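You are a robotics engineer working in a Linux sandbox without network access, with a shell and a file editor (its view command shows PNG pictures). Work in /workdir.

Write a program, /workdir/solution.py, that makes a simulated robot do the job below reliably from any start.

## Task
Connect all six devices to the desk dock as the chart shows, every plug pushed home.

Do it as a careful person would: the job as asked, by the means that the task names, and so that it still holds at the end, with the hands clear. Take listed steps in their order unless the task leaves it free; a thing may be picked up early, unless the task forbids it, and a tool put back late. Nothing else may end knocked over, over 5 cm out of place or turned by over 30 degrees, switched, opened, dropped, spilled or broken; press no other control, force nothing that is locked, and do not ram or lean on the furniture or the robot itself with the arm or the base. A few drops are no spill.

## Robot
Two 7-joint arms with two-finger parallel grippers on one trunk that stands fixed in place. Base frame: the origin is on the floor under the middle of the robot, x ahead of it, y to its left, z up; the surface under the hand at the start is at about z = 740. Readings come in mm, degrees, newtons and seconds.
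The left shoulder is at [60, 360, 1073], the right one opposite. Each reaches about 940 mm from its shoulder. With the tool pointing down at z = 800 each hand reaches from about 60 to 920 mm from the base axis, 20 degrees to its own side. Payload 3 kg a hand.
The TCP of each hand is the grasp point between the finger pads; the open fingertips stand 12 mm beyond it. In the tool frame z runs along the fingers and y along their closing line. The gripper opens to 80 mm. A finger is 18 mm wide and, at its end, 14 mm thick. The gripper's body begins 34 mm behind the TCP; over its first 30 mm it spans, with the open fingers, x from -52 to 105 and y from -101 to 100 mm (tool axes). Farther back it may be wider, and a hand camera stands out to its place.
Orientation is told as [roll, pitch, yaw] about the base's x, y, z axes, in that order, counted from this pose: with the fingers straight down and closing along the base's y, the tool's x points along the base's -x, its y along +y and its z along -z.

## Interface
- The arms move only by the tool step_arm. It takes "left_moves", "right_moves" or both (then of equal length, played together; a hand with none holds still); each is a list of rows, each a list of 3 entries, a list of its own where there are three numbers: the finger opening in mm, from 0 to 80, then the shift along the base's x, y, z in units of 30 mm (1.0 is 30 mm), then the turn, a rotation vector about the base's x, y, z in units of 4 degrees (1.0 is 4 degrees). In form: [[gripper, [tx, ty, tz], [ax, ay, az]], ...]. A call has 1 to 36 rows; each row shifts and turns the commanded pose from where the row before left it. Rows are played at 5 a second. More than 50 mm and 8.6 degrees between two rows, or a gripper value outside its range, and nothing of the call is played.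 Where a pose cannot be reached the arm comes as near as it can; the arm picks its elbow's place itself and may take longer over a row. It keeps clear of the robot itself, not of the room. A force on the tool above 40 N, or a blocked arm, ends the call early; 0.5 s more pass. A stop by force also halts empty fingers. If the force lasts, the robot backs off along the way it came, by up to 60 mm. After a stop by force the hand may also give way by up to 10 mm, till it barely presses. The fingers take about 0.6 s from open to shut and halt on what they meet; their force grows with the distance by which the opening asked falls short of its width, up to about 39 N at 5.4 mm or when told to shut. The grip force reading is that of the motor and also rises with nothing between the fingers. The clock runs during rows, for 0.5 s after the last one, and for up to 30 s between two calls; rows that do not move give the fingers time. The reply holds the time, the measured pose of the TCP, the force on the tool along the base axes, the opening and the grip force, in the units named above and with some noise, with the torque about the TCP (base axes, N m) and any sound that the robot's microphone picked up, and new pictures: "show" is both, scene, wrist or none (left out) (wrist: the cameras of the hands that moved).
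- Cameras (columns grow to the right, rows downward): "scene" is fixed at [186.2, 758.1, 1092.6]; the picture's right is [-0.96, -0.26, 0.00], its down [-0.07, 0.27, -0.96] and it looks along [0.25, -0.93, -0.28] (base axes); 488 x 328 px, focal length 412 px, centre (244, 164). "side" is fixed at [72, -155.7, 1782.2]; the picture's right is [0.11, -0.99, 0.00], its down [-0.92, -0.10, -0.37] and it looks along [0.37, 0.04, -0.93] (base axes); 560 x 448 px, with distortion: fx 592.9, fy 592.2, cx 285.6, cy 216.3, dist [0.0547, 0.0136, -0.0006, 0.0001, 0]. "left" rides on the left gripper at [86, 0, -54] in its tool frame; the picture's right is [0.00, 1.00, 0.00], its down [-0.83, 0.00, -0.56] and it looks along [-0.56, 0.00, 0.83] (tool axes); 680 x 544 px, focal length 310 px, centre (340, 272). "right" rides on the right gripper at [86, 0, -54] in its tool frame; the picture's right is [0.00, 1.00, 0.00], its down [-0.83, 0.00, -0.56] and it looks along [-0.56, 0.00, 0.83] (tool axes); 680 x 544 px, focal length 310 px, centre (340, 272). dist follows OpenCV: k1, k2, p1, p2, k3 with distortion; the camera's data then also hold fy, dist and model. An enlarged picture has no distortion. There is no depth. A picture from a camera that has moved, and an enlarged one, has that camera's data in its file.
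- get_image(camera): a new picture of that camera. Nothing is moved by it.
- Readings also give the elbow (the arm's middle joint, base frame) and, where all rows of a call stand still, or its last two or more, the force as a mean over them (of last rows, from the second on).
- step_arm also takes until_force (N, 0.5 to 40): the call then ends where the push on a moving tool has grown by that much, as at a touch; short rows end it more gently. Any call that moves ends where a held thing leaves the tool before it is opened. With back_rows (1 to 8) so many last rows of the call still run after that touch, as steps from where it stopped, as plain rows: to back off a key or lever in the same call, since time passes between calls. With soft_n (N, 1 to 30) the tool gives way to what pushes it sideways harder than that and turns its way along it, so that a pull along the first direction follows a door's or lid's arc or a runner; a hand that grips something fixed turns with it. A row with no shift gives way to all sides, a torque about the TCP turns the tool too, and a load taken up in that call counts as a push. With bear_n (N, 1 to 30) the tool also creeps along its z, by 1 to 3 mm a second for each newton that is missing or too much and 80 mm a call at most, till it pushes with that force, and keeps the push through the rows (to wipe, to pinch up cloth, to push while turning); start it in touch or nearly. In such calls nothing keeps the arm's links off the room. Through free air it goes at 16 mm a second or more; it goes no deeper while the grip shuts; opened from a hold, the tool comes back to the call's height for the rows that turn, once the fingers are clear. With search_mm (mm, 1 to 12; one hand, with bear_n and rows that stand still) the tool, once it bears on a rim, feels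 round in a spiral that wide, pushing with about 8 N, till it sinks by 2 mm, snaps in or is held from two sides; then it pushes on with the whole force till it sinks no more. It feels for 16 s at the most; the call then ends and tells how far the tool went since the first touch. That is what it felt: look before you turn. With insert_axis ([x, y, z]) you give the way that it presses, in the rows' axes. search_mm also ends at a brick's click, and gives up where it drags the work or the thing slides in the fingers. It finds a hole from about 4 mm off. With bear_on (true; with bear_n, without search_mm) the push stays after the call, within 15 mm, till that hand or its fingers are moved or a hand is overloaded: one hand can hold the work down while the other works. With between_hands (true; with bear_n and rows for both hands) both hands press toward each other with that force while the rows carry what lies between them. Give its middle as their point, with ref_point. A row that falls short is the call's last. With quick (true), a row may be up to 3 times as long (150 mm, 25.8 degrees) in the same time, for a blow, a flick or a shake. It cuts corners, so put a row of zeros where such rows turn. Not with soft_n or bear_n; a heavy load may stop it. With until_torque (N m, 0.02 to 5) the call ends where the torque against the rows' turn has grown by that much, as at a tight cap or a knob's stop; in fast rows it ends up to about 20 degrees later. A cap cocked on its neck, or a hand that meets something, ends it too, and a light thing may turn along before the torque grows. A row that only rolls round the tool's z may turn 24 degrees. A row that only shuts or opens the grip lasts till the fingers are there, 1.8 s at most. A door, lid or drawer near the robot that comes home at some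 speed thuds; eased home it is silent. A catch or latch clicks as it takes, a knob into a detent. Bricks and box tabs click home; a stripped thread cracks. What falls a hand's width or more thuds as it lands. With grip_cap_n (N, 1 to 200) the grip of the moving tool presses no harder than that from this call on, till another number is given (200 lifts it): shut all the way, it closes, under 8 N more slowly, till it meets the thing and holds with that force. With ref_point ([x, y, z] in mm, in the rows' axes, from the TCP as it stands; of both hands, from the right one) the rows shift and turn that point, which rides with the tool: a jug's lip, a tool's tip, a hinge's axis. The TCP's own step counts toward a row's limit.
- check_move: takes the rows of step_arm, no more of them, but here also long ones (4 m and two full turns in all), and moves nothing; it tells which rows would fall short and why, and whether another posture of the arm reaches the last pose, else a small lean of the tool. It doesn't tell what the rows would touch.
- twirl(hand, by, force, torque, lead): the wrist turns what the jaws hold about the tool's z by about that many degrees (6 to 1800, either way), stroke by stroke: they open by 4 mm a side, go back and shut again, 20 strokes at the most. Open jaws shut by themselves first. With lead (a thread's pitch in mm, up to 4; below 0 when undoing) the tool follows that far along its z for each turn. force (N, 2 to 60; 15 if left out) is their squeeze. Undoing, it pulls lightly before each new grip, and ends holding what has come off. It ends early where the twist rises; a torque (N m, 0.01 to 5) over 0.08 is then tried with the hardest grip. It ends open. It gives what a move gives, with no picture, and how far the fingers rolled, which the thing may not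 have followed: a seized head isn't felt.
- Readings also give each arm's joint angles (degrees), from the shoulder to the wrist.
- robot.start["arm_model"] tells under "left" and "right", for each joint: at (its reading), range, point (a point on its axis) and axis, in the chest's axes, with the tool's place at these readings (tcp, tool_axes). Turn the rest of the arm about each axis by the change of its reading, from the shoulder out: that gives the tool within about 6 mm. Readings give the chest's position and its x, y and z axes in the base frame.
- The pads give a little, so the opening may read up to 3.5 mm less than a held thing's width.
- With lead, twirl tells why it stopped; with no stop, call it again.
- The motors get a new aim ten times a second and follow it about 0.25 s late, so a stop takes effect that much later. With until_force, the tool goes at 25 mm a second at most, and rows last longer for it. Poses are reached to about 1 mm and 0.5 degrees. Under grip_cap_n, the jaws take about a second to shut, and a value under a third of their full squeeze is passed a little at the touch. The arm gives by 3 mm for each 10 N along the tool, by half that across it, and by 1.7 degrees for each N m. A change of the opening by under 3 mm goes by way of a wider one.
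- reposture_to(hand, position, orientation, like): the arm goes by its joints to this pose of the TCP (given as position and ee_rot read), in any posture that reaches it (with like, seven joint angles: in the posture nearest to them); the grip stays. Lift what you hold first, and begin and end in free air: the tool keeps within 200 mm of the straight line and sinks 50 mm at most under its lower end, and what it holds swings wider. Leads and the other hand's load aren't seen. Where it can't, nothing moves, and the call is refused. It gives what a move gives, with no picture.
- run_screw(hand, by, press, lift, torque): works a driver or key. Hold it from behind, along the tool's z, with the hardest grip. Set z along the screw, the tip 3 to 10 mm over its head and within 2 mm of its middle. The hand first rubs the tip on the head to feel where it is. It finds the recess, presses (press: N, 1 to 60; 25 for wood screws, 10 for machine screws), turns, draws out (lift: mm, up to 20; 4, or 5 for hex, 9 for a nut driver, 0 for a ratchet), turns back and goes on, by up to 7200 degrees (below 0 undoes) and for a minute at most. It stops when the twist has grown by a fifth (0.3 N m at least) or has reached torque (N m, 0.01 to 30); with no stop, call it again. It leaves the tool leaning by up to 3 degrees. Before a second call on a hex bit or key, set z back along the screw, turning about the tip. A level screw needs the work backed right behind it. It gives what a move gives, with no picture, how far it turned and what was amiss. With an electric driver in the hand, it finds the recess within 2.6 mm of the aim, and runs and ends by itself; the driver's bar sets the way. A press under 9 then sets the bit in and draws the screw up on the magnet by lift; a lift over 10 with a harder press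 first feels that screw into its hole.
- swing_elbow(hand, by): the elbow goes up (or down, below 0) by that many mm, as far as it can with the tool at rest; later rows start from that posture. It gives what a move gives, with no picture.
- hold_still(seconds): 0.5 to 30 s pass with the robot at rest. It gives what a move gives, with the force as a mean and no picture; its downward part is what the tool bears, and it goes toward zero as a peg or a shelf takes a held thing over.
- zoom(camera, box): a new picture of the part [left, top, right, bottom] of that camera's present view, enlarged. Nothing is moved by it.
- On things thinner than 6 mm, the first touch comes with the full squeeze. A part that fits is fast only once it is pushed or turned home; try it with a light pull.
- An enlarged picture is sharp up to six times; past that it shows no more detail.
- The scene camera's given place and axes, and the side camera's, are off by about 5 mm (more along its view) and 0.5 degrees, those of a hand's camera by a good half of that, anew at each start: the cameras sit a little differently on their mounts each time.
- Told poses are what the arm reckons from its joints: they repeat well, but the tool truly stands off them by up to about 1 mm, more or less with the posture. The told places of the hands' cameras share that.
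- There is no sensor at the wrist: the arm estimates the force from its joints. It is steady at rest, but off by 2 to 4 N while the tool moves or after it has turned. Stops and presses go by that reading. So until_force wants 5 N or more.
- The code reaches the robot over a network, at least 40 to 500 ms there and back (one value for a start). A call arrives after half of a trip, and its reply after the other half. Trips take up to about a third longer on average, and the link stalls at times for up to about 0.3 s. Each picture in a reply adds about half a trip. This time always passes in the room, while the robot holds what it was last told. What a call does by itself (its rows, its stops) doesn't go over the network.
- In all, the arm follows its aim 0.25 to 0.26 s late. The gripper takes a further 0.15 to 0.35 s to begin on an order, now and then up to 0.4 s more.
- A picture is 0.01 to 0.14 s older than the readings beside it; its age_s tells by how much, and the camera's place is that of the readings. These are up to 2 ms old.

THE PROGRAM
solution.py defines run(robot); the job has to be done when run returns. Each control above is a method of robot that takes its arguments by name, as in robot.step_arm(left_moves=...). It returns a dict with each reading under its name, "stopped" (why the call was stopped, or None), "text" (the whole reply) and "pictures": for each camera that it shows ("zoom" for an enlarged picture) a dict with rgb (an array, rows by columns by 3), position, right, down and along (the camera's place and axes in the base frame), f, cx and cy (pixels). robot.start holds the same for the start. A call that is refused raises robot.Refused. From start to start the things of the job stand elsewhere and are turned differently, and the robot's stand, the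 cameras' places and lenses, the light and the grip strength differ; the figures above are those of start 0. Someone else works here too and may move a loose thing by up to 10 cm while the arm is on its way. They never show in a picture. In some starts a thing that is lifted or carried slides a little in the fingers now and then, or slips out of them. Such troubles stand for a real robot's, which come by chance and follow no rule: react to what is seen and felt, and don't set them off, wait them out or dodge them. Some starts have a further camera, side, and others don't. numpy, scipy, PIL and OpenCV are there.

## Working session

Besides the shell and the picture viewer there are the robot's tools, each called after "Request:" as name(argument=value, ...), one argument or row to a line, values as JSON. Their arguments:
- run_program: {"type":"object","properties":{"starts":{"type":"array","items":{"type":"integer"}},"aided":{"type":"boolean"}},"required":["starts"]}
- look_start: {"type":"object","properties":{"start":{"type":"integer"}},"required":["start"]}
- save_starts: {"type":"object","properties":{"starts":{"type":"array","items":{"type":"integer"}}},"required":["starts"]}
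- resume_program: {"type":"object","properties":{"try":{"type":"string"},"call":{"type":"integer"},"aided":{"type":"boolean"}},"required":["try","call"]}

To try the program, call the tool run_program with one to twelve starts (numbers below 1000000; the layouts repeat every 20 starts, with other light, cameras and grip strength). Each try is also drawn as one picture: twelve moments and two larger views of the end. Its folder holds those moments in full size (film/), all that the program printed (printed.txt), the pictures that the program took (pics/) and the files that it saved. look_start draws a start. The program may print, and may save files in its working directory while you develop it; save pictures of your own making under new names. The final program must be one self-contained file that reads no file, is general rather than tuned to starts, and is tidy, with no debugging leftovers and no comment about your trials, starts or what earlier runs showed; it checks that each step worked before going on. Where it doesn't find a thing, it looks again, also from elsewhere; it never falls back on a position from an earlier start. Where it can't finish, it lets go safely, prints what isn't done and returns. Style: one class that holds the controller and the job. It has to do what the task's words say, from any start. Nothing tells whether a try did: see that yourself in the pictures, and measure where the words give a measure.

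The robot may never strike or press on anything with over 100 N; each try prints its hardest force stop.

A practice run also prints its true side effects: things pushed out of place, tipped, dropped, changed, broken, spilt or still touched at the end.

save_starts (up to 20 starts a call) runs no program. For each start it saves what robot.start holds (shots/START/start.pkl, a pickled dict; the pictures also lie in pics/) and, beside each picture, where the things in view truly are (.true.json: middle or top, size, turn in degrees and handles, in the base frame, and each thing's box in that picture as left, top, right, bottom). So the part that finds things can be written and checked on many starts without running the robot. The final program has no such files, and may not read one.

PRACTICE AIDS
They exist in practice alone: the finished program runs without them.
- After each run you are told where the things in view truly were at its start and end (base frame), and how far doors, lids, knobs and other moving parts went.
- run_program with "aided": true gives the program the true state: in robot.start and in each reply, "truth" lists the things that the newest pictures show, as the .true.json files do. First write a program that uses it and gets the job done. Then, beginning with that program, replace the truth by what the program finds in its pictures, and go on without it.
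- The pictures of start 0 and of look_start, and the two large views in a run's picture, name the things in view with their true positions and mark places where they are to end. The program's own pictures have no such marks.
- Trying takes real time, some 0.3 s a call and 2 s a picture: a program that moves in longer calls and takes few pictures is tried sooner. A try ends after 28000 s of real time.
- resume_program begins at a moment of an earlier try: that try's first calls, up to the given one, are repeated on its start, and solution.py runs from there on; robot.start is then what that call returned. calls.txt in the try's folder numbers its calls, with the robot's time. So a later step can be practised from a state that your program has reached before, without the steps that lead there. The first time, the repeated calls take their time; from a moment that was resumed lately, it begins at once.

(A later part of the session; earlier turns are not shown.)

```bash
cd /workdir; sed -n 640,1060p solution.py
```

```text
        self.plugs = plugs
        bare = [visible(view, plane, plugs, 2.) | (weight < total / 2) for view, weight in zip(views, weights)]
        self.cables = plane[(chart('wood') < .3) & (total > 0) & np.all(bare, 0)] - 1.5 * UP

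    # ------------------------------------------------------------------ moving

    def call(self, control, **arguments):
        """Works a control of the robot, and listens for a plug being pulled out."""
        reply = getattr(self.robot, control)(**arguments)
        if 'pop' in str(reply.get('heard')):
            self.suspect_near()
        return reply

    def pose(self, hand):
        return self.state[hand + '_position'] + self.height_error[hand] * UP, tool_axes(*self.state[hand + '_ee_rot'])

    def width(self, hand):
        return self.state[hand + '_gripper_width']

    def tucked(self, hand):
        return self.state[hand + '_joint angles'][4] > 12

    def rows(self, hand, poses, pace):
        """Rows that take the hand through the poses, with a pause at each."""
        rows, opening = [], float(self.opening[hand])
        for start, goal in zip([self.pose(hand), *poses], poses):
            shift, turn = offset(start, goal)
            count = int(max(np.linalg.norm(shift) / pace, np.linalg.norm(turn) / 7)) + 1
            rows += [[opening, (shift / count / 30).tolist(), (turn / count / 4).tolist()]] * count
            rows.append([opening, [0, 0, 0], [0, 0, 0]])
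        return rows

    def move(self, hand, *poses, pace=40., **options):
        """Moves through the poses; tells whether that went without a stop."""
        rows = self.rows(hand, poses, pace)
        for first in range(0, len(rows), 36):
            self.state = self.call('step_arm', **{hand + '_moves': rows[first:first + 36]}, **options)
            if self.state['stopped']:
                return False
        return True

    def shift(self, hand, shift, **options):
        return self.move(hand, moved(self.pose(hand), shift), **options)

    def reach(self, hand, *poses, pace=40., within=4.):
        """Moves through the poses in free air and makes sure that the hand is at the last."""
        start = self.pose(hand)
        for route in (poses, poses[-1:], poses[-1:]):
            if not self.move(hand, *route, pace=pace):
                reason = self.state['stopped']
                self.suspect_near()
                if not self.load[hand]:
                    self.unhook(hand, [start, *poses])
                raise RuntimeError(f'the {hand} hand was stopped: {reason}')
            miss = max(np.linalg.norm(part) for part in offset(self.pose(hand), poses[-1]))
            if miss < within or miss > 25:
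                break
        if miss > max(within, 4):
            raise RuntimeError(f'the {hand} hand falls short')

    def unhook(self, hand, route):
        """Takes a stopped hand back along its route and then, wide open, out of any lead that hangs on a finger."""
        poses, (place, axes) = along(route), route[0]
        passed = np.argmin([np.linalg.norm(pose[0] - self.pose(hand)[0]) for pose in poses])
        out = np.array([max(place[0] - 110, 340), place[1], DESK + 40]), axes
        if place[2] < DESK + 110 and self.move(hand, *poses[:passed + 1:3][::-1], pace=10.):
            if self.clearance(along([route[0], out]), 80, self.obstacles()).min() > 2:
                self.set_fingers(hand, 80.)
                self.move(hand, out, moved(out, 120 * UP), pace=6., until_force=12)

    def suspect_near(self):
        """The hand at work has met something: the devices beside it may have been shifted."""
        place = min((self.pose(hand)[0] for hand in HANDS), key=lambda position: position[2])[:2]
        self.suspects = [device for device in self.standing() if np.linalg.norm(device.pose[:2] - place) < 190]

    def set_fingers(self, hand, opening, force=200):
        self.opening[hand] = opening
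        self.shift(hand, 0, grip_cap_n=force)

    def let_go(self, hand, opening, way):
        """Opens the fingers, takes back what the arm has given to a push, and withdraws them along their length."""
        give = min(self.state[hand + '_wrist_force'][0], 0) / 3 * AHEAD
        self.set_fingers(hand, opening)
        self.load[hand], slack = None, moved(self.pose(hand), give)
        self.move(hand, slack, moved(slack, -way * slack[1][:, 2]), pace=15.)

    def travel(self, hand, goal, *but, within=4.):
        """Goes to a pose by the shortest way that keeps clear of things."""
        start, cloud, load = self.pose(hand), self.obstacles(*but), self.load[hand]
        opening = max(self.width(hand), self.opening[hand])
        ends = self.clearance([start, goal], opening, cloud, load)
        routes = []
        for height, back in itertools.product((0, 75, 110) if load else (0, 110, 160, 220, 270), (0, 25, 60, 120)):
            above = [(np.r_[p[0] - back, p[1], max(p[2], DESK + height)], axes) for p, axes in (start, goal)]
            routes.append([start, *above, goal])
        routes.sort(key=lambda route: sum(np.linalg.norm(b[0] - a[0]) for a, b in zip(route, route[1:])))
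        best = None
        for route in routes:
            route = [start] + [b for a, b in zip(route, route[1:]) if (b[0] != a[0]).any() or b[1] is not a[1]]
            poses = along(route)
            apart = [np.linalg.norm([p - end[0] for p, _ in poses], axis=1) for end in (start, goal)]
            needed = np.minimum(12, np.minimum(ends[0] + apart[0] / 6, ends[1] + apart[1] / 6) - 1.5)
            lack = (needed - self.clearance(poses, opening, cloud, load)).max()
            if best is None or lack < best[0]:
                best = lack, route
            if lack <= 0:
                break
        if best[0] > 6:
            raise RuntimeError(f'no free way for the {hand} hand')
        self.reach(hand, *best[1][1:], pace=25. if load else 45., within=within)

    def reposture(self, hand, position, joints):
        """Rises well above the desk, and goes by the joints to that place and posture."""
        x, y, z = self.pose(hand)[0]
        if z < DESK + 245:
            try:
                self.travel(hand, stance((np.clip(x, 420, 480), y, DESK + 260), 0))
            except RuntimeError:
                self.shift(hand, [-20, 0, 120], pace=15.)
        self.state = self.call('reposture_to', hand=hand, position=list(position), orientation=[0, 0, 0],
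                               like=list(joints))
        if self.state['stopped']:
            raise RuntimeError(f"the {hand} arm was stopped: {self.state['stopped']}")

    def park(self, hand):
        rest = (380, 410 * HANDS[hand], 1150)
        if np.linalg.norm(self.pose(hand)[0] - rest) > 20:
            self.reposture(hand, rest, RESTING)

    def take_over(self, side):
        """Gives the hand of that side, ready for work, while the other gets out of its way."""
        hand, other = ('left', 'right') if side > 0 else ('right', 'left')
        self.park(other)
        if not self.tucked(hand) or self.state[hand + '_joint angles'][4] > 150:
            self.reposture(hand, (430, 260 * HANDS[hand], 1020), TUCKED)
        return hand

    def vantage(self, place, yaw, lean, back, height):
        """A roomy pose that has the camera so far behind and above a place, or else farther off."""
        cloud = self.obstacles()
        for extra in range(0, 300, 15):
            eye, axes = stance(place - (back + .7 * extra) * heading(yaw) + (height + extra) * UP, lean, yaw)
            pose = eye - axes @ CAMERA, axes
            if self.clearance([pose], 80, cloud)[0] > 18:
                break
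        return pose

    # ------------------------------------------------------------------ surveying

    def look_with_both(self, x, middle, spread, z, lean):
        """Pictures from both hands, held high over the desk and that far to either side of a middle."""
        for hand in HANDS:
            if self.pose(hand)[0][2] < DESK + 235 or self.tucked(hand):
                self.park(hand)
        self.opening = dict.fromkeys(HANDS, 80.)
        rows = {hand: self.rows(hand, [stance((x, middle + side * spread, z), lean)], 45.)
                for hand, side in HANDS.items()}
        count = max(map(len, rows.values()))
        moves = {hand + '_moves': own + own[-1:] * (count - len(own)) for hand, own in rows.items()}
        self.state = self.call('step_arm', **moves)
        return [self.look(hand) for hand in HANDS]

    def survey(self):
        """Finds the dock, the devices and the plugs, from further places as long as a device is missing."""
        views = self.look_with_both(440, -35, 265, 990, -20) + self.look_with_both(620, -35, 265, 1060, -15)
        for x, spread in ((520, 200), (380, 200), (680, 330), (None, None)):
            if self.confirm(views, self.dock) or self.find_device(views, self.dock, .55):
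                break
            if x is None:
                raise RuntimeError('the dock is not to be seen')
            views += self.look_with_both(x, -35, spread, 1080, -10)
        if self.rail is None:
            self.rail, self.middle = self.dock.pose[0] + self.dock.depth + 8, self.dock.pose[1]
        others = [device for device in self.devices.values() if device is not self.dock]
        looks = (-10, 320, -10, .65), (120, 400, 0, .63), (40, 220, -10, .6), (200, 300, 0, .55)
        for back, spread, lean, least in looks:
            views += self.look_with_both(min(self.rail - back, 740), self.middle, spread, 1060, lean)
            others = [device for device in others if not self.confirm(views, device)]
            others = [device for device in others if not self.find_device(views, device, least)]
            if not others:
                break
        self.scan(views, self.desk_area())

    def desk_area(self):
        return np.array([self.rail - 360, self.rail, self.middle - 590, self.middle + 540])

    def search_plugs(self, hand, colour):
        """Looks over the hand's half of the desk, from further places as long as a plug is missing."""
        for back, across in ((200, 200), (230, 0), (170, 380), (280, 150), (140, 100)):
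            if len(self.loose(colour)) == len(self.open_ports(colour)):
                return
            self.take_over(HANDS[hand])
            self.opening[hand] = 80.
            self.travel(hand, stance((max(self.rail - back, 380), self.middle + HANDS[hand] * across, DESK + 235), -10))
            self.scan([self.look(hand)], self.desk_area())

    def locate(self, device):
        """Looks at a device from close by, and searches for it if it isn't where it was; gives the hand."""
        for attempt in range(3):
            if device.pose is not None:
                hand = self.take_over(1 if device is self.dock else device.pose[1] - self.middle)
                self.opening[hand] = 80.
                back = 110 if device.pose[0] > self.rail else 170
                self.travel(hand, self.vantage(spot(device.pose, 0, 0, 0), 0, 6, back, device.height + 120))
                views = [self.look(hand)]
                if self.confirm(views, device, by_bars=device is self.dock and not self.plugged()):
                    return hand
                if not attempt and self.find_device(views, device):
                    continue
            self.survey()
        raise RuntimeError(f'the {device.name} is not to be seen')

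    # ------------------------------------------------------------------ setting the devices against the rail

    def push_pose(self, device, lean, face):
        """The hand's pose with its fingertips at a face that stands square at that x."""
        tips = 11.7 * np.sin(np.radians(lean)) + 9 * np.cos(np.radians(lean))
        return stance((face - tips, device.pose[1], DESK + (55 if device is self.dock else 45)), lean)

    def plan_push(self, device, opening, first):
        """The x to which the hand can push the device's face from first on, and the least lean for that."""
        flush, cloud = self.rail - device.depth, self.obstacles(device)
        own = placed(device.skin[device.skin[:, 2] > 75], (flush, device.pose[1], 0))[0]
        faces, plans = np.linspace(first - 14, flush, 25), [(0, 0)]
        for lean in (14, 32, 43):
            poses = [self.push_pose(device, lean, face) for face in faces]
            if self.clearance(poses[-1:], opening, own)[0] > 3:
                free = np.cumprod(self.clearance(poses, opening, cloud) > 3).sum()
                plans.append((faces[free - 1] if free else 0, lean))
        return max(plans, key=lambda plan: min(plan[0], flush - self.slack(device)))

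    @staticmethod
    def slack(device):
        """The power bank takes no plug, so it only has to be out of the way."""
        return 18 if device.name == 'power bank' else 0

    def seat(self, device):
        """Pushes a device square against the rail, which then takes the push of its plug."""
        face, slack, device.seated = None, self.slack(device), False
        for tolerance in range(5, 12):
            hand = self.locate(device)
            skew = np.radians(abs(device.pose[2])) * max(device.width, device.depth) / 2
            if face is not None and max(abs(device.pose[0] - face), 2.4 * skew) < tolerance:
                self.place_rail(face + device.depth - 2)
                if self.rail - device.depth - face < tolerance:
                    device.pose, device.seated = np.array([face, device.pose[1], 0.]), True
                    return
            if device.pose[0] > self.rail:
                self.fetch(hand, device)
            elif slack and self.rail - device.depth - device.pose[0] < slack + 3:
                device.seated = True
                return
            else:
                face = self.push(hand, device, face is not None and abs(device.pose[2]) > 5)
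                if face is None:
                    return
        raise RuntimeError(f'the {device.name} does not come to stand against the rail')

    def place_rail(self, stop):
        """The rail stands at the farthest x to which the back of a device has been pushed."""
        if not self.stops:
            self.middle = self.dock.pose[1]
        if stop > self.rail + 2:
            for device in self.standing():
                device.seated = False
        self.stops.append(stop)
        self.rail = max(self.stops)

    def push(self, hand, device, wedged):
        """One push with both fingertips; gives the x at which the face stopped, None if there is no room."""
        flush, yaw, opening = self.rail - device.depth, device.pose[2], min(device.width - 40, 62)
        skew = device.width / 2 * abs(np.sin(np.radians(yaw)))
        first = min(device.pose[0] - skew, flush)
        farthest, lean = self.plan_push(device, opening, first)
        if farthest < min(first + 6, flush):
            return None
        self.opening[hand] = opening
        self.travel(hand, moved(self.push_pose(device, lean, first - 14), -2 * UP))
        beyond = 50 if device is self.dock else 5 if farthest == flush else 0
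        self.shove(hand, (farthest + beyond - first + 14) * AHEAD)
        for drag in range(4):
            face = self.pose(hand)[0][0] - self.push_pose(device, lean, 0)[0][0]
            short = max(flush - face, skew if wedged and not drag else 0)
            if beyond != 5 or short < 2 or abs(yaw) < 3 or drag == 3:
                break
            # Wedged on a rear corner: draw the front sideways, round that corner.
            across = np.sign(yaw) * min(short, 10) * device.depth / device.width
            self.shift(hand, (short + 2) * AHEAD + across * LEFT, pace=2., until_force=16)
            device.pose[1] = self.pose(hand)[0][1]
        self.shift(hand, -25 * AHEAD, pace=15.)
        device.pose = np.array([face, device.pose[1], 0.])
        return face

    def shove(self, hand, way):
        """Pushes, rising a little so as not to pin the thing down, and on after a stop while that gains ground."""
        goal = moved(self.pose(hand), way + min(.07 * way[0], 6) * UP)
        for _ in range(8):
            before = self.pose(hand)[0][0]
            if self.move(hand, goal, pace=2.5, until_force=16) or self.pose(hand)[0][0] < before + .8:
                return
            if self.pose(hand)[0][0] > goal[0][0] - 7:
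                return

    def plan_carry(self, device):
        """A grip from above and a free place before the rail, for a device that stands behind it."""
        box, side = [box for box in device.boxes if box.half.min() > 10][-1], np.sign(device.pose[1] - self.middle)
        whole, fixed = self.obstacles(*self.plugs), self.obstacles(device, *self.plugs)
        places = [np.array([self.rail - device.depth - gap, self.middle + side * across, 0.])
                  for gap in (8, 30, 55, 80) for across in range(150, 411, 6)]
        best = None
        for lean, short in itertools.product((12, 0, 24, -10), (4, 12, 20)):
            grip = Thing(lean=lean, ahead=box.middle[0] - short * (box.half[0] > 25),
                         above=box.middle[2] + box.half[2] - 21)
            grasp = holding(grip, device.pose, 0)
            room = self.clearance(along([moved(grasp, 50 * UP), grasp]), 80, whole).min()
            load = self.as_load(device, grasp)
            for place in places if room > 1 else []:
                cost = (self.rail - place[0]) / 2 + abs(place[1] - device.pose[1]) / 8
                cost += abs(lean - 12) + short ** 2 / 10 + 40 / room
                if best is None or cost < best[0] - 1:
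                    down = holding(grip, place, 0)
                    seated = holding(grip, (self.rail - device.depth - 20, *place[1:]), 0)
                    flank = fixed[(fixed[:, 2] < DESK + 40)]
                    free = min(self.clearance([down, moved(down, 40 * UP)], 80, fixed).min() + 10,
                               self.clearance([down, seated], 0, flank, load).min())
                    cost += 6 * max(24 - free, 0)
                    if free > 12 and (best is None or cost < best[0]):
                        best = cost, grip, place
        if best is None:
            raise RuntimeError(f'no way to carry the {device.name}')
        return best[1:]

    def plan_lift(self, device, grasp, down):
        """The lowest free way for a gripped device: along the back of the rail, and then over it."""
        cloud, load = self.obstacles(device), self.as_load(device, grasp)

        def room(*route):
            return self.clearance(along(route), 80, cloud, load).min()
        for height, back in itertools.product((68, 80, 95, 130, 146, 190), (0, 15, None)):
            via = grasp if back is None else (np.r_[grasp[0][0] + back, down[0][1:]], down[1])
            low, high = ([moved(pose, rise * UP) for pose in (grasp, via)] for rise in (8, height))
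            over = high[1], moved(down, height * UP)
            if room(*over) > 9:
                if room(*low, over[0]) > min(6, room(low[0]) - 1):
                    return [*low, *over]
                if room(*high) > 9:
                    break
        return [*high, over[1]]

    def fetch(self, hand, device):
        """Lifts a device over the rail and sets it down before it."""
        grip, place = self.plan_carry(device)
        ground = np.r_[place[0] - 45, self.rail, place[1] + np.array([-1, 1]) * (device.width / 2 + 20)]
        for plug in list(self.plugs):
            points = placed(plug.skin, plug.pose)[0, :, :2]
            if ((points > ground[::2]) & (points < ground[1::2])).all(1).any():
                self.clear_away(hand, plug, ground[0] - 25)
        self.opening[hand] = 80.
        self.travel(hand, holding(grip, device.pose, 65))
        # From so near, the place of the part to be gripped is seen better than the device's turn.
        pose, quality = self.fit_device([self.look(hand)], device, device.pose, (4, 2.5, 1.5, 1))
        error = spot(pose, grip.ahead, 0, 0) - spot(device.pose, grip.ahead, 0, 0)
        if quality < .48 or np.abs(error).max() > 10:
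            return
        device.pose = device.pose + error
        grasp, down = holding(grip, device.pose, 0), holding(grip, place, 0)
        route = self.plan_lift(device, grasp, down)
        self.reach(hand, moved(grasp, 42 * UP), within=1.)
        if self.move(hand, grasp, pace=5., until_force=8):
            self.set_fingers(hand, 0)
            if 30 < self.width(hand) < device.width + 3:
                if self.move(hand, *route, moved(down, 22 * UP), pace=18.):
                    device.pose = place
                elif self.width(hand) > 30:
                    (position, axes), down, top = self.pose(hand), grasp, route[-1][0][2] + 15
                    self.move(hand, (np.r_[position[:2], top], axes), (np.r_[grasp[0][:2], top], grasp[1]),
                              moved(grasp, 35 * UP), pace=12.)
                if self.width(hand) > 30:
                    self.move(hand, moved(down, -2 * UP), pace=2., until_force=7)
        self.let_go(hand, 80, 50)

    # ------------------------------------------------------------------ picking plugs up and laying them down

    def plan_grip(self, plug, port):
        """The best grip with which the hand fits at the plug and, if one is given, at the port."""
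        cloud, width, best = self.obstacles(plug, port), plug.lead.width, None
        hanging = [(-BODY - BOOT - d, 0, PORT_HEIGHT - d / 4) for d in range(0, 60, 3)]
        cables = np.vstack([self.cables] + [placed(hanging, other.pose)[0] for other in self.plugged(port)])
        cables = cables[np.linalg.norm(cables - spot(plug.pose, -BODY, 0, 0), axis=1) < 55]
        q = local(cables, plug.pose)
        cables = cables[(np.abs(q[:, 1]) > 6) | (q[:, 0] > -BODY) | (q[:, 2] > 6)]
        for lean, back in itertools.product((6, 14, 22, 28, 32, 36), (12, 16, 20, 24, 26, 28)):
            if lean > 14 and abs(plug.pose[2]) > 48:
                continue
            tips = 12 * np.cos(np.radians(lean)) + 9 * np.sin(np.radians(lean))
            grip = Thing(lean=lean, ahead=-back, above=tips + 1.6 - plug.lead.height / 2, width=width)
            cost = abs(lean - 12) / 4 + abs(back - 15 - lean / 5) / 2
            if port:
                room = self.clearance([holding(grip, self.port_pose(port), PORT_HEIGHT)], width + 2, cloud)[0]
                cost += 20 / min(room, 6) if room > 1.5 else np.inf
            grasp = holding(grip, plug.pose, plug.axis)
            for gap in (7, 4.5, 2.5) if best is None or cost < best[0] else ():
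                room = self.clearance([grasp, moved(grasp, 15 * UP)], width + 2 * gap, cloud).min()
                crossed = min(self.clearance([grasp], opening, cables)[0] for opening in (0, width + 2 * gap)) < 0
                total = cost + 8 / gap + (12 / min(room, 6) if room > 1 else np.inf) + 6 * crossed
                if total < (best[0] if best else np.inf):
                    best = total, Thing(**vars(grip), opening=width + 2 * gap)

    def plan_draw(self, view, plug):
        """Where to grip a plug's lead and where to draw it to, so that the plug comes to lie in the open."""
        cloud, best = self.obstacles(plug), None
        leads = sum(self.share(view, colour) for colour in LEADS)
        bare, lone = (np.float32(softened(view, chart, 1.5, spot(plug.pose, 0, 0, 0)) < .45)
                      for chart in (leads, leads - self.share(view, plug.colour)))

        def crowding(chart, pose, *area):
            return 1 - sample(chart, project(view, placed(level(area, 4 - DESK, 2.), pose))).mean()
        lanes = [self.port_pose(port)[1] for port in self.open_ports(plug.colour) if port.device.pose is not None]
        for pose in self.trace(view, plug):
            apart = np.linalg.norm(plug.pose[:2] - pose[:2])
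```

```bash
cd /workdir; sed -n 1060,1500p solution.py
```

```text
            apart = np.linalg.norm(plug.pose[:2] - pose[:2])
            repeats = sum(np.linalg.norm(pose[:2] - place) < 14 for place in self.drawn_at)
            for yaw in np.clip(pose[2] * np.array([1, .5, 0]), -40, 40):
                grasp, jaws = stance(spot(pose, 0, 0, 12), 0, yaw), (*pose[:2], yaw)
                askew = abs(yaw - pose[2])
                opening = 20 + max(askew - 12, 0) / 2
                if askew > 35 or self.clearance([grasp, moved(grasp, 20 * UP)], opening, cloud).min() < 1.5:
                    continue
                effort = abs(apart - 53) / 3 + askew / 10 + 25 * repeats
                effort += 400 * crowding(lone, jaws, -11, 12, -10, 11) + 100 * crowding(lone, jaws, -14, 19, -30, 31)
                effort += 300 * (crowding(bare, jaws, -10, 13, -26, -7) + crowding(bare, jaws, -10, 13, 8, 27))
                for turn, way in itertools.product(range(-60, 61, 20), (45, 70)):
                    drawn = stance(grasp[0] + 2 * UP - way * heading(turn), 0)
                    follows = min(1, 60 / apart) * way * heading(turn)
                    towed = Thing(colour=plug.colour, pose=plug.pose * [1, 1, .3] - follows)
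                    cost = effort + way / 10 + min([abs(towed.pose[1] - lane) for lane in lanes], default=0) / 6
                    cost += max(335 - drawn[0][0], 0) + 200 * crowding(lone, towed.pose, -38, 16, -22, 23)
                    if best is None or cost < best[0]:
                        cost += self.awkwardness(towed, 20, cloud) / 4
                    if (best is None or cost < best[0]) and self.clearance(along([grasp, drawn]), 4, cloud).min() > 1:
                        best = cost, grasp, drawn, towed.pose, opening
        if best is None:
            raise RuntimeError(f'the {plug.colour} lead is out of reach of the fingers')
        return best[1:]

    def awkwardness(self, plug, margin, cloud):
        """What speaks against a plug lying there: the loops of other leads, and lack of room to grip it."""
        usual = holding(Thing(lean=14, ahead=-20, above=15.5), plug.pose, 0)
        room = self.clearance([usual], LEADS[plug.colour].width + 10, cloud)[0]
        return 6 * sum(self.intrusion(colour, plug, margin) for colour in LEADS) + 60 * max(6 - room, 0)

    def draw_out(self, hand, view, plug):
        """Draws a plug over the desk by its lead."""
        self.missed.discard(plug.colour)
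        grasp, drawn, towed, self.opening[hand] = self.plan_draw(view, plug)
        self.drawn_at.append(grasp[0][:2])
        self.travel(hand, moved(grasp, 34 * UP), plug)
        self.reach(hand, moved(grasp, 26 * UP), within=1.)
        if self.move(hand, moved(grasp, 8 * UP), pace=4., until_force=9):
            self.move(hand, moved(grasp, -3 * UP), pace=1.5, until_force=5)
        else:
            self.suspect_near()
        if self.pose(hand)[0][2] > grasp[0][2] + 2.5:
            self.shift(hand, 30 * UP, pace=15.)
            raise RuntimeError(f'the fingers do not get down to the desk beside the {plug.colour} lead')
        # Fully shut fingers would squeeze the lead out.
        self.set_fingers(hand, 2.5)
        self.move(hand, drawn, pace=5., until_force=10)
        self.let_go(hand, 16, 55)
        plug.pose = towed

    def plug_for(self, port):
        """Of a lead's loose plugs, the one at the port's end of it."""
        outward = -port.side if port.device is self.dock else port.side
        return max(self.loose(port.colour), key=lambda plug: plug.pose[1] * outward)

    def sight_plug(self, hand, plug, port):
        """Looks at a plug from close by until it lies where the camera was aimed, and in the open; gives it as seen."""
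        draws = 0
        for _ in range(7):
            self.take_over(HANDS[hand])
            grip = self.plan_grip(plug, port)
            self.opening[hand], lean = 44., grip.lean if grip else 10
            place = spot(plug.pose, -BODY / 2, 0, 0)
            self.travel(hand, self.vantage(place, np.clip(plug.pose[2], -45, 45), lean, 100, 125 - 1.5 * lean))
            view = self.look(hand)
            near = np.clip(place[0] + np.array([-90, 130]), *self.desk_area()[:2])
            self.scan([view], np.r_[near, place[1] - 140, place[1] + 140], .42)
            seen = list(self.plugs)
            self.search_plugs(hand, plug.colour)
            if not self.loose(plug.colour):
                break
            old = plug.pose
            nearest = min(self.loose(plug.colour), key=lambda other: np.abs(other.pose - old)[:2].sum())
            plug = self.plug_for(port) if port else nearest
            if any(plug is other for other in seen) and np.linalg.norm(plug.pose[:2] - old[:2]) < 35:
                awkward = plug.colour in self.missed or self.covered(view, plug) or not self.plan_grip(plug, None)
                if not awkward or draws == 2:
                    return plug
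                draws += 1
                self.attempt(self.draw_out, hand, view, plug)
        raise RuntimeError(f'the {plug.colour} plug is not to be seen')

    def seek_plug(self, hand, port):
        self.search_plugs(hand, port.colour)
        if not self.loose(port.colour):
            raise RuntimeError(f'no loose {port.colour} plug is to be seen')
        return self.sight_plug(hand, self.plug_for(port), port)

    def grasp(self, hand, plug, grip):
        """Closes the fingers on a plug, and notes in the grip how it sits in them."""
        grasp = holding(grip, plug.pose, plug.axis)
        self.opening[hand] = grip.opening
        self.travel(hand, moved(grasp, 22 * UP), plug)
        self.reach(hand, moved(grasp, 14 * UP), within=.8)
        if not self.move(hand, grasp, pace=3., until_force=9):
            self.shift(hand, .7 * UP)
        for second in (False, True):
            if second:
                # A cable may lie beside the plug: close above it.
                self.set_fingers(hand, grip.opening)
                self.move(hand, moved(grasp, 4.2 * UP))
            ahead, _, above = local(self.pose(hand)[0], plug.pose) - plug.axis * UP
            if above > grip.above + 6:
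                break
            # Lightly at first, so as not to crush a cable against the plug.
            self.set_fingers(hand, 0, 10)
            if -2.5 < self.width(hand) - grip.width < 1:
                self.set_fingers(hand, 0)
            if abs(self.width(hand) - grip.width + .8) < 1.5:
                grip.ahead, grip.above = ahead, above
                self.plugs = [other for other in self.plugs if other is not plug]
                self.load[hand] = self.as_load(plug, holding(grip, plug.pose, plug.axis))
                self.load[hand].grip = grip
                return
        self.missed.add(plug.colour)
        self.let_go(hand, grip.opening, 35)
        raise RuntimeError(f'the fingers did not close on the {plug.colour} plug alone')

    def pick(self, hand, plug, grip, alone=True):
        """Grips and lifts a plug, after drawing it from under a cable that lies across its front.
        If it has to come alone and another lead comes with it, it is put back."""
        self.grasp(hand, plug, grip)
        start, cloud = self.pose(hand), self.obstacles()
        draped = np.abs(local(self.cables, plug.pose)[:, :2] - [4, 0]) < [plug.lead.tip + 4, plug.lead.width / 2 + 10]
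        for back in (32, 24, 16) if draped.all(1).sum() > 12 else ():
            drawn = moved(start, 5 * UP - back * heading(plug.pose[2]))
            room = self.clearance(along([start, drawn]), grip.width, cloud, self.load[hand]).min()
            if drawn[0][0] > 335 and room > .5:
                self.move(hand, drawn, pace=6., until_force=12)
                break
        low = self.pose(hand)
        self.shift(hand, (start[0][2] + PORT_HEIGHT + 18 - plug.axis - low[0][2]) * UP, pace=12.)
        self.check_hold(hand)
        if alone and grip.lean < 25 and self.entangled(self.look(hand, self.pose(hand)[0], 3)):
            self.move(hand, low, pace=4., until_force=9)
            self.let_go(hand, grip.opening, 35)
            self.plugs.append(self.new_plug(plug.colour, plug.pose + (low[0] - start[0]) * [1, 1, 0]))
            self.missed.add(plug.colour)
            raise RuntimeError(f'another lead came along with the {plug.colour} plug')

    def check_hold(self, hand):
        load = self.load[hand]
        if self.width(hand) < load.grip.width - 4:
            self.let_go(hand, load.grip.width + 5, 35)
            raise RuntimeError(f'the {load.thing.colour} plug slipped out of the fingers')

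    def lay_down(self, hand, limit):
        """Lays the held plug on a free spot nearby, with its front short of that x."""
        self.check_hold(hand)
        load = self.load[hand]
        plug, grip = load.thing, load.grip
        x, y = self.pose(hand)[0][:2]
        cloud, best = self.obstacles(), None
        boots = np.reshape([spot(other.pose, -BODY, 0, 0) for other in self.plugs], (-1, 3))[:, :2]
        for front, across in itertools.product(np.arange(limit, min(limit, 370) - 1, -15), range(-96, 97, 8)):
            plug.pose = pose = np.array([front, y + across, 0.])
            cables = np.abs(local(self.cables, pose)[:, :2] + [BODY / 2, 0]) < [BODY / 2 + 8, plug.lead.width / 2 + 18]
            # Its lead sweeps the desk behind it, and should not come to lie on another plug.
            swept = np.abs(boots - [front - 85, y + across / 2]) < [65, abs(across) / 2 + 12]
            cost = np.hypot(front + grip.ahead - x, across) + min(cables.all(1).sum(), 60) + 100 * swept.all(1).any()
            if best is None or cost < best[0]:
                cost += self.awkwardness(plug, 32, cloud)
            if best is None or cost < best[0]:
                room = self.clearance([holding(grip, pose, plug.axis)], grip.width + 10, cloud, load)[0]
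                cost += 60 * max(6 - room, 0)
            if best is None or cost < best[0]:
                best = cost, pose
        plug = self.new_plug(plug.colour, best[1])
        down = holding(grip, plug.pose, plug.axis)
        self.travel(hand, moved(down, 35 * UP))
        self.reach(hand, moved(down, 14 * UP))
        self.move(hand, down, pace=2.5, until_force=7)
        self.let_go(hand, grip.width + 10, 35)
        self.plugs.append(plug)

    def clear_away(self, hand, plug, limit):
        """Moves a plug that lies in the way, or where it can't be gripped well, to a free spot."""
        plug = self.sight_plug(hand, plug, None)
        grip = self.plan_grip(plug, None)
        if not grip:
            raise RuntimeError(f'the {plug.colour} plug is out of reach of the fingers')
        self.pick(hand, plug, grip)
        self.lay_down(hand, limit)

    # ------------------------------------------------------------------ plugging in

    def in_the_way(self, port):
        return [plug for plug in self.plugs if self.intrusion(port.colour, plug, 20)]

    def connect(self, port):
        """Puts the right plug into a port, after moving the plugs that its lead would come to lie on."""
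        if not port.device.seated:
            self.seat(port.device)
        if not port.device.seated:
            raise RuntimeError(f'no room to push the {port.device.name} against the rail')
        hand = self.take_over(port.side)
        plug = self.seek_plug(hand, port)
        for other in self.in_the_way(port):
            self.attempt(self.clear_away, hand, other, self.rail - 112)
            plug = self.seek_plug(hand, port)
        if not self.plan_grip(plug, port):
            self.clear_away(hand, plug, self.rail - 150)
            plug = self.seek_plug(hand, port)
        grip = self.plan_grip(plug, port)
        if not grip:
            raise RuntimeError(f'no room for the fingers at the {port.colour} plug')
        self.pick(hand, plug, grip, port.tries < 4)
        self.line_up(hand, port)
        self.push_home(hand, port)
        if port.firm:
            port.mark = self.gauge(port)
        else:
            self.inspect(port)

    def line_up(self, hand, port):
        """Sights the port over the held plug, and brings the tip before it."""
        grip, tip, device = self.load[hand].grip, LEADS[port.colour].tip, port.device

        def aim(gap, rise=0.):
            return holding(grip, self.port_pose(port), PORT_HEIGHT + rise, tip + gap)
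        self.travel(hand, aim(30, 18))
        self.reach(hand, aim(30, -7 - max(grip.lean - 14, 0) / 3))
        self.check_hold(hand)
        view = self.look(hand, spot(self.port_pose(port), 0, 0, PORT_HEIGHT), 4)
        (side, up), quality = self.find_port(view, port, 8)
        clear = quality > (.8 if port.tries < 3 else .6)
        if clear and abs(up - .5) > 3 and port.tries < 4:
            # The arm reckons its height wrongly, or the device has moved; the next sighting tells which.
            self.height_error[hand] = np.clip(self.height_error[hand] - up, -5, 5)
            clear = False
        if not clear:
            device.seated = False
            raise RuntimeError(f'the {port.colour} port of the {device.name} is not where it was')
        device.pose[1] += side
        self.reach(hand, aim(15), aim(5), pace=10., within=.7)
        self.check_hold(hand)

    def push_home(self, hand, port):
        """Pushes the held plug in until it bears hard and goes no farther, and lets go of it.
        It is firm once it has clicked."""
        lead, device = LEADS[port.colour], port.device
        home, way = holding(self.load[hand].grip, self.port_pose(port), PORT_HEIGHT), heading(device.pose[2])
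        self.move(hand, moved(home, 5.5 * way), pace=2.5, until_force=24)
        searched, bore, before = False, False, np.inf
        for step in range(12):
            short, push = (home[0] - self.pose(hand)[0]) @ way, -way @ self.state[hand + '_wrist_force']
            port.firm = port.firm or 'snap' in str(self.state.get('heard'))
            port.filled = port.filled or port.firm or short < 4
            entered = port.filled or short < lead.tip - 3
            slipped = self.width(hand) < lead.width - 4 or (port.firm and short < -8)
            bears = port.firm and push > 16
            ended = push > 26 or (bears and (bore or before - short < .4))
            if ended or slipped or step == 11 or (searched and not entered):
                break
            bore, before = bears, short
            if entered:
                self.shift(hand, 2.2 * way)
            else:
                self.shift(hand, 0, bear_n=20, search_mm=5, insert_axis=way.tolist())
                searched = True
        device.seated = device.seated and port.filled and short > -9
        if not port.filled:
            self.shift(hand, -30 * way, pace=8.)
            raise RuntimeError(f'the {port.colour} plug does not enter the port of the {device.name}')
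        self.let_go(hand, lead.width + 5, 35)

    def view_port(self, port, lean, back, height, zoom=1):
        """A picture of the plug in a port, from that far behind and above it."""
        hand, home = self.take_over(port.side), self.port_pose(port)
        self.opening[hand] = 44.
        self.travel(hand, self.vantage(spot(home, -BODY / 2, 0, 0), 0, lean, back, height), within=15.)
        return self.look(hand, spot(home, -BODY / 2, 0, PORT_HEIGHT), zoom)

    def gauge(self, port):
        """How far forward the plug in a port stands, as seen from nearly straight above."""
        return self.find_shoulder(self.view_port(port, 0, 32, port.device.height + 90, 3), port)

    def inspect(self, port):
        """Tells whether a plug is still as far in as when it was pushed home. If it isn't, or is in
        doubt, it is gripped again and pushed; a port that is seen to be empty is noted."""
        self.settle(port.device)
        if port.mark and -.7 < self.gauge(port) - port.mark < 4:
            return True
        for again in (False, True):
            if again:
                self.locate(port.device)
                self.settle(port.device)
            view, home = self.view_port(port, 14, 110, 135), self.port_pose(port)
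            plug = self.new_plug(port.colour, home, PORT_HEIGHT)
            self.fit_plug([view], plug, self.standing(), (3.5, 2.5, 1.5, 1))
            ahead, side, _ = local(spot(plug.pose, 0, 0, 0), home)
            seen = plug.quality > .3 and abs(side) < 7 and -plug.lead.tip - 2 < ahead < 12
            empty = self.find_port(view, port, 8)[1] > .82
            if seen and not empty:
                break
        if empty and not seen:
            port.filled, port.firm, port.mark = False, False, None
            return False
        if port.mark == 0 and not (seen and ahead < -3.5):
            return True
        port.device.pose[1] += side * seen
        plug.pose = np.r_[spot(self.port_pose(port), ahead * seen, 0, 0)[:2], home[2]]
        hand, grip = self.take_over(port.side), self.plan_grip(plug, port)
        if not grip:
            raise RuntimeError(f'no room for the fingers at the {port.colour} plug')
        self.grasp(hand, plug, grip)
        self.push_home(hand, port)
        port.mark = self.gauge(port) if port.firm else None
        return False

    # ------------------------------------------------------------------ the job

    def attempt(self, step, *things):
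        """Runs a step and gives its result; if it fails, says why, frees the hands and looks at what they met."""
        try:
            return step(*things)
        except (RuntimeError, self.robot.Refused) as trouble:
            print(f'{self.state["time"]:.0f} s: {trouble}')
            self.troubles += 1
        for hand in HANDS:
            try:
                if self.load[hand]:
                    self.lay_down(hand, self.rail - 150)
            except (RuntimeError, self.robot.Refused):
                if self.load[hand]:
                    self.shift(hand, (DESK + 17 - self.pose(hand)[0][2]) * UP, pace=4., until_force=7)
                    self.let_go(hand, self.width(hand) + 10, 40)
        suspects, self.suspects = self.suspects, []
        for device in suspects:
            with suppress(RuntimeError, self.robot.Refused):
                self.locate(device)

    def drawback(self, port):
        """What speaks against doing this port next. A lead goes into the dock first, inner leads before the
        outer ones that loop round them, and no lead should come to lie on another's plug."""
        early = port.device is not self.dock and len(self.open_ports(port.colour)) > 1
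        inner = sum(encloses(port.colour, colour) for colour in LEADS if self.open_ports(colour))
        idle = not self.tucked('left' if port.side > 0 else 'right')
        return 50 * port.tries + 140 * (early + inner) + 10 * idle + 15 * len(self.in_the_way(port))

    def seat_all(self):
        """Seats the dock, then side by side the devices, the foremost first."""
        others = sorted(self.standing(self.dock), key=lambda d: d.pose[0] if d.pose[0] < self.rail else 0)
        left = [device for device in others if device.pose[1] > self.middle]
        right = [device for device in others if device.pose[1] <= self.middle]
        for device in [self.dock] + 2 * left + 2 * right:
            self.settle(device)

    def settle(self, device):
        if not device.seated:
            self.attempt(self.seat, device)

    def to_do(self):
        return [port for port in self.ports
                if not port.filled and port.tries < MOST_TRIES and self.troubles < MOST_TROUBLES]

    def connect_all(self):
        if self.to_do():
            self.seat_all()
        while self.to_do():
            port = min(self.to_do(), key=self.drawback)
            port.tries += 1
            self.attempt(self.connect, port)

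    def inspect_all(self):
        """Looks at every plug that is in, the working hand's first; tells whether all of them are home."""
        first = 1 if self.tucked('left') else -1
        filled = [port for port in self.ports if port.filled]
        filled.sort(key=lambda port: (-first * port.side, -first * self.port_pose(port)[1]))
        for port in filled:
            port.checked = self.attempt(self.inspect, port)
        return all(port.checked for port in filled)

    def work(self):
        """Connects and inspects until every plug is seen to be home, parks the hands and tells what is left."""
        for _ in range(2):
            if self.rail is None:
                self.attempt(self.survey)
        for _ in range(4 if self.rail else 0):
            self.connect_all()
            if self.troubles >= MOST_TROUBLES or self.inspect_all():
                break
        for hand in HANDS:
            self.attempt(self.park, hand)
        for port in self.ports:
            if not port.filled:
                print(f'Not done: the {port.colour} plug in the {port.device.name}.')
            elif not port.checked:
                print(f'Not made sure of: that the {port.colour} plug is home in the {port.device.name}.')


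def run(robot):
    DockJob(robot).work()
```

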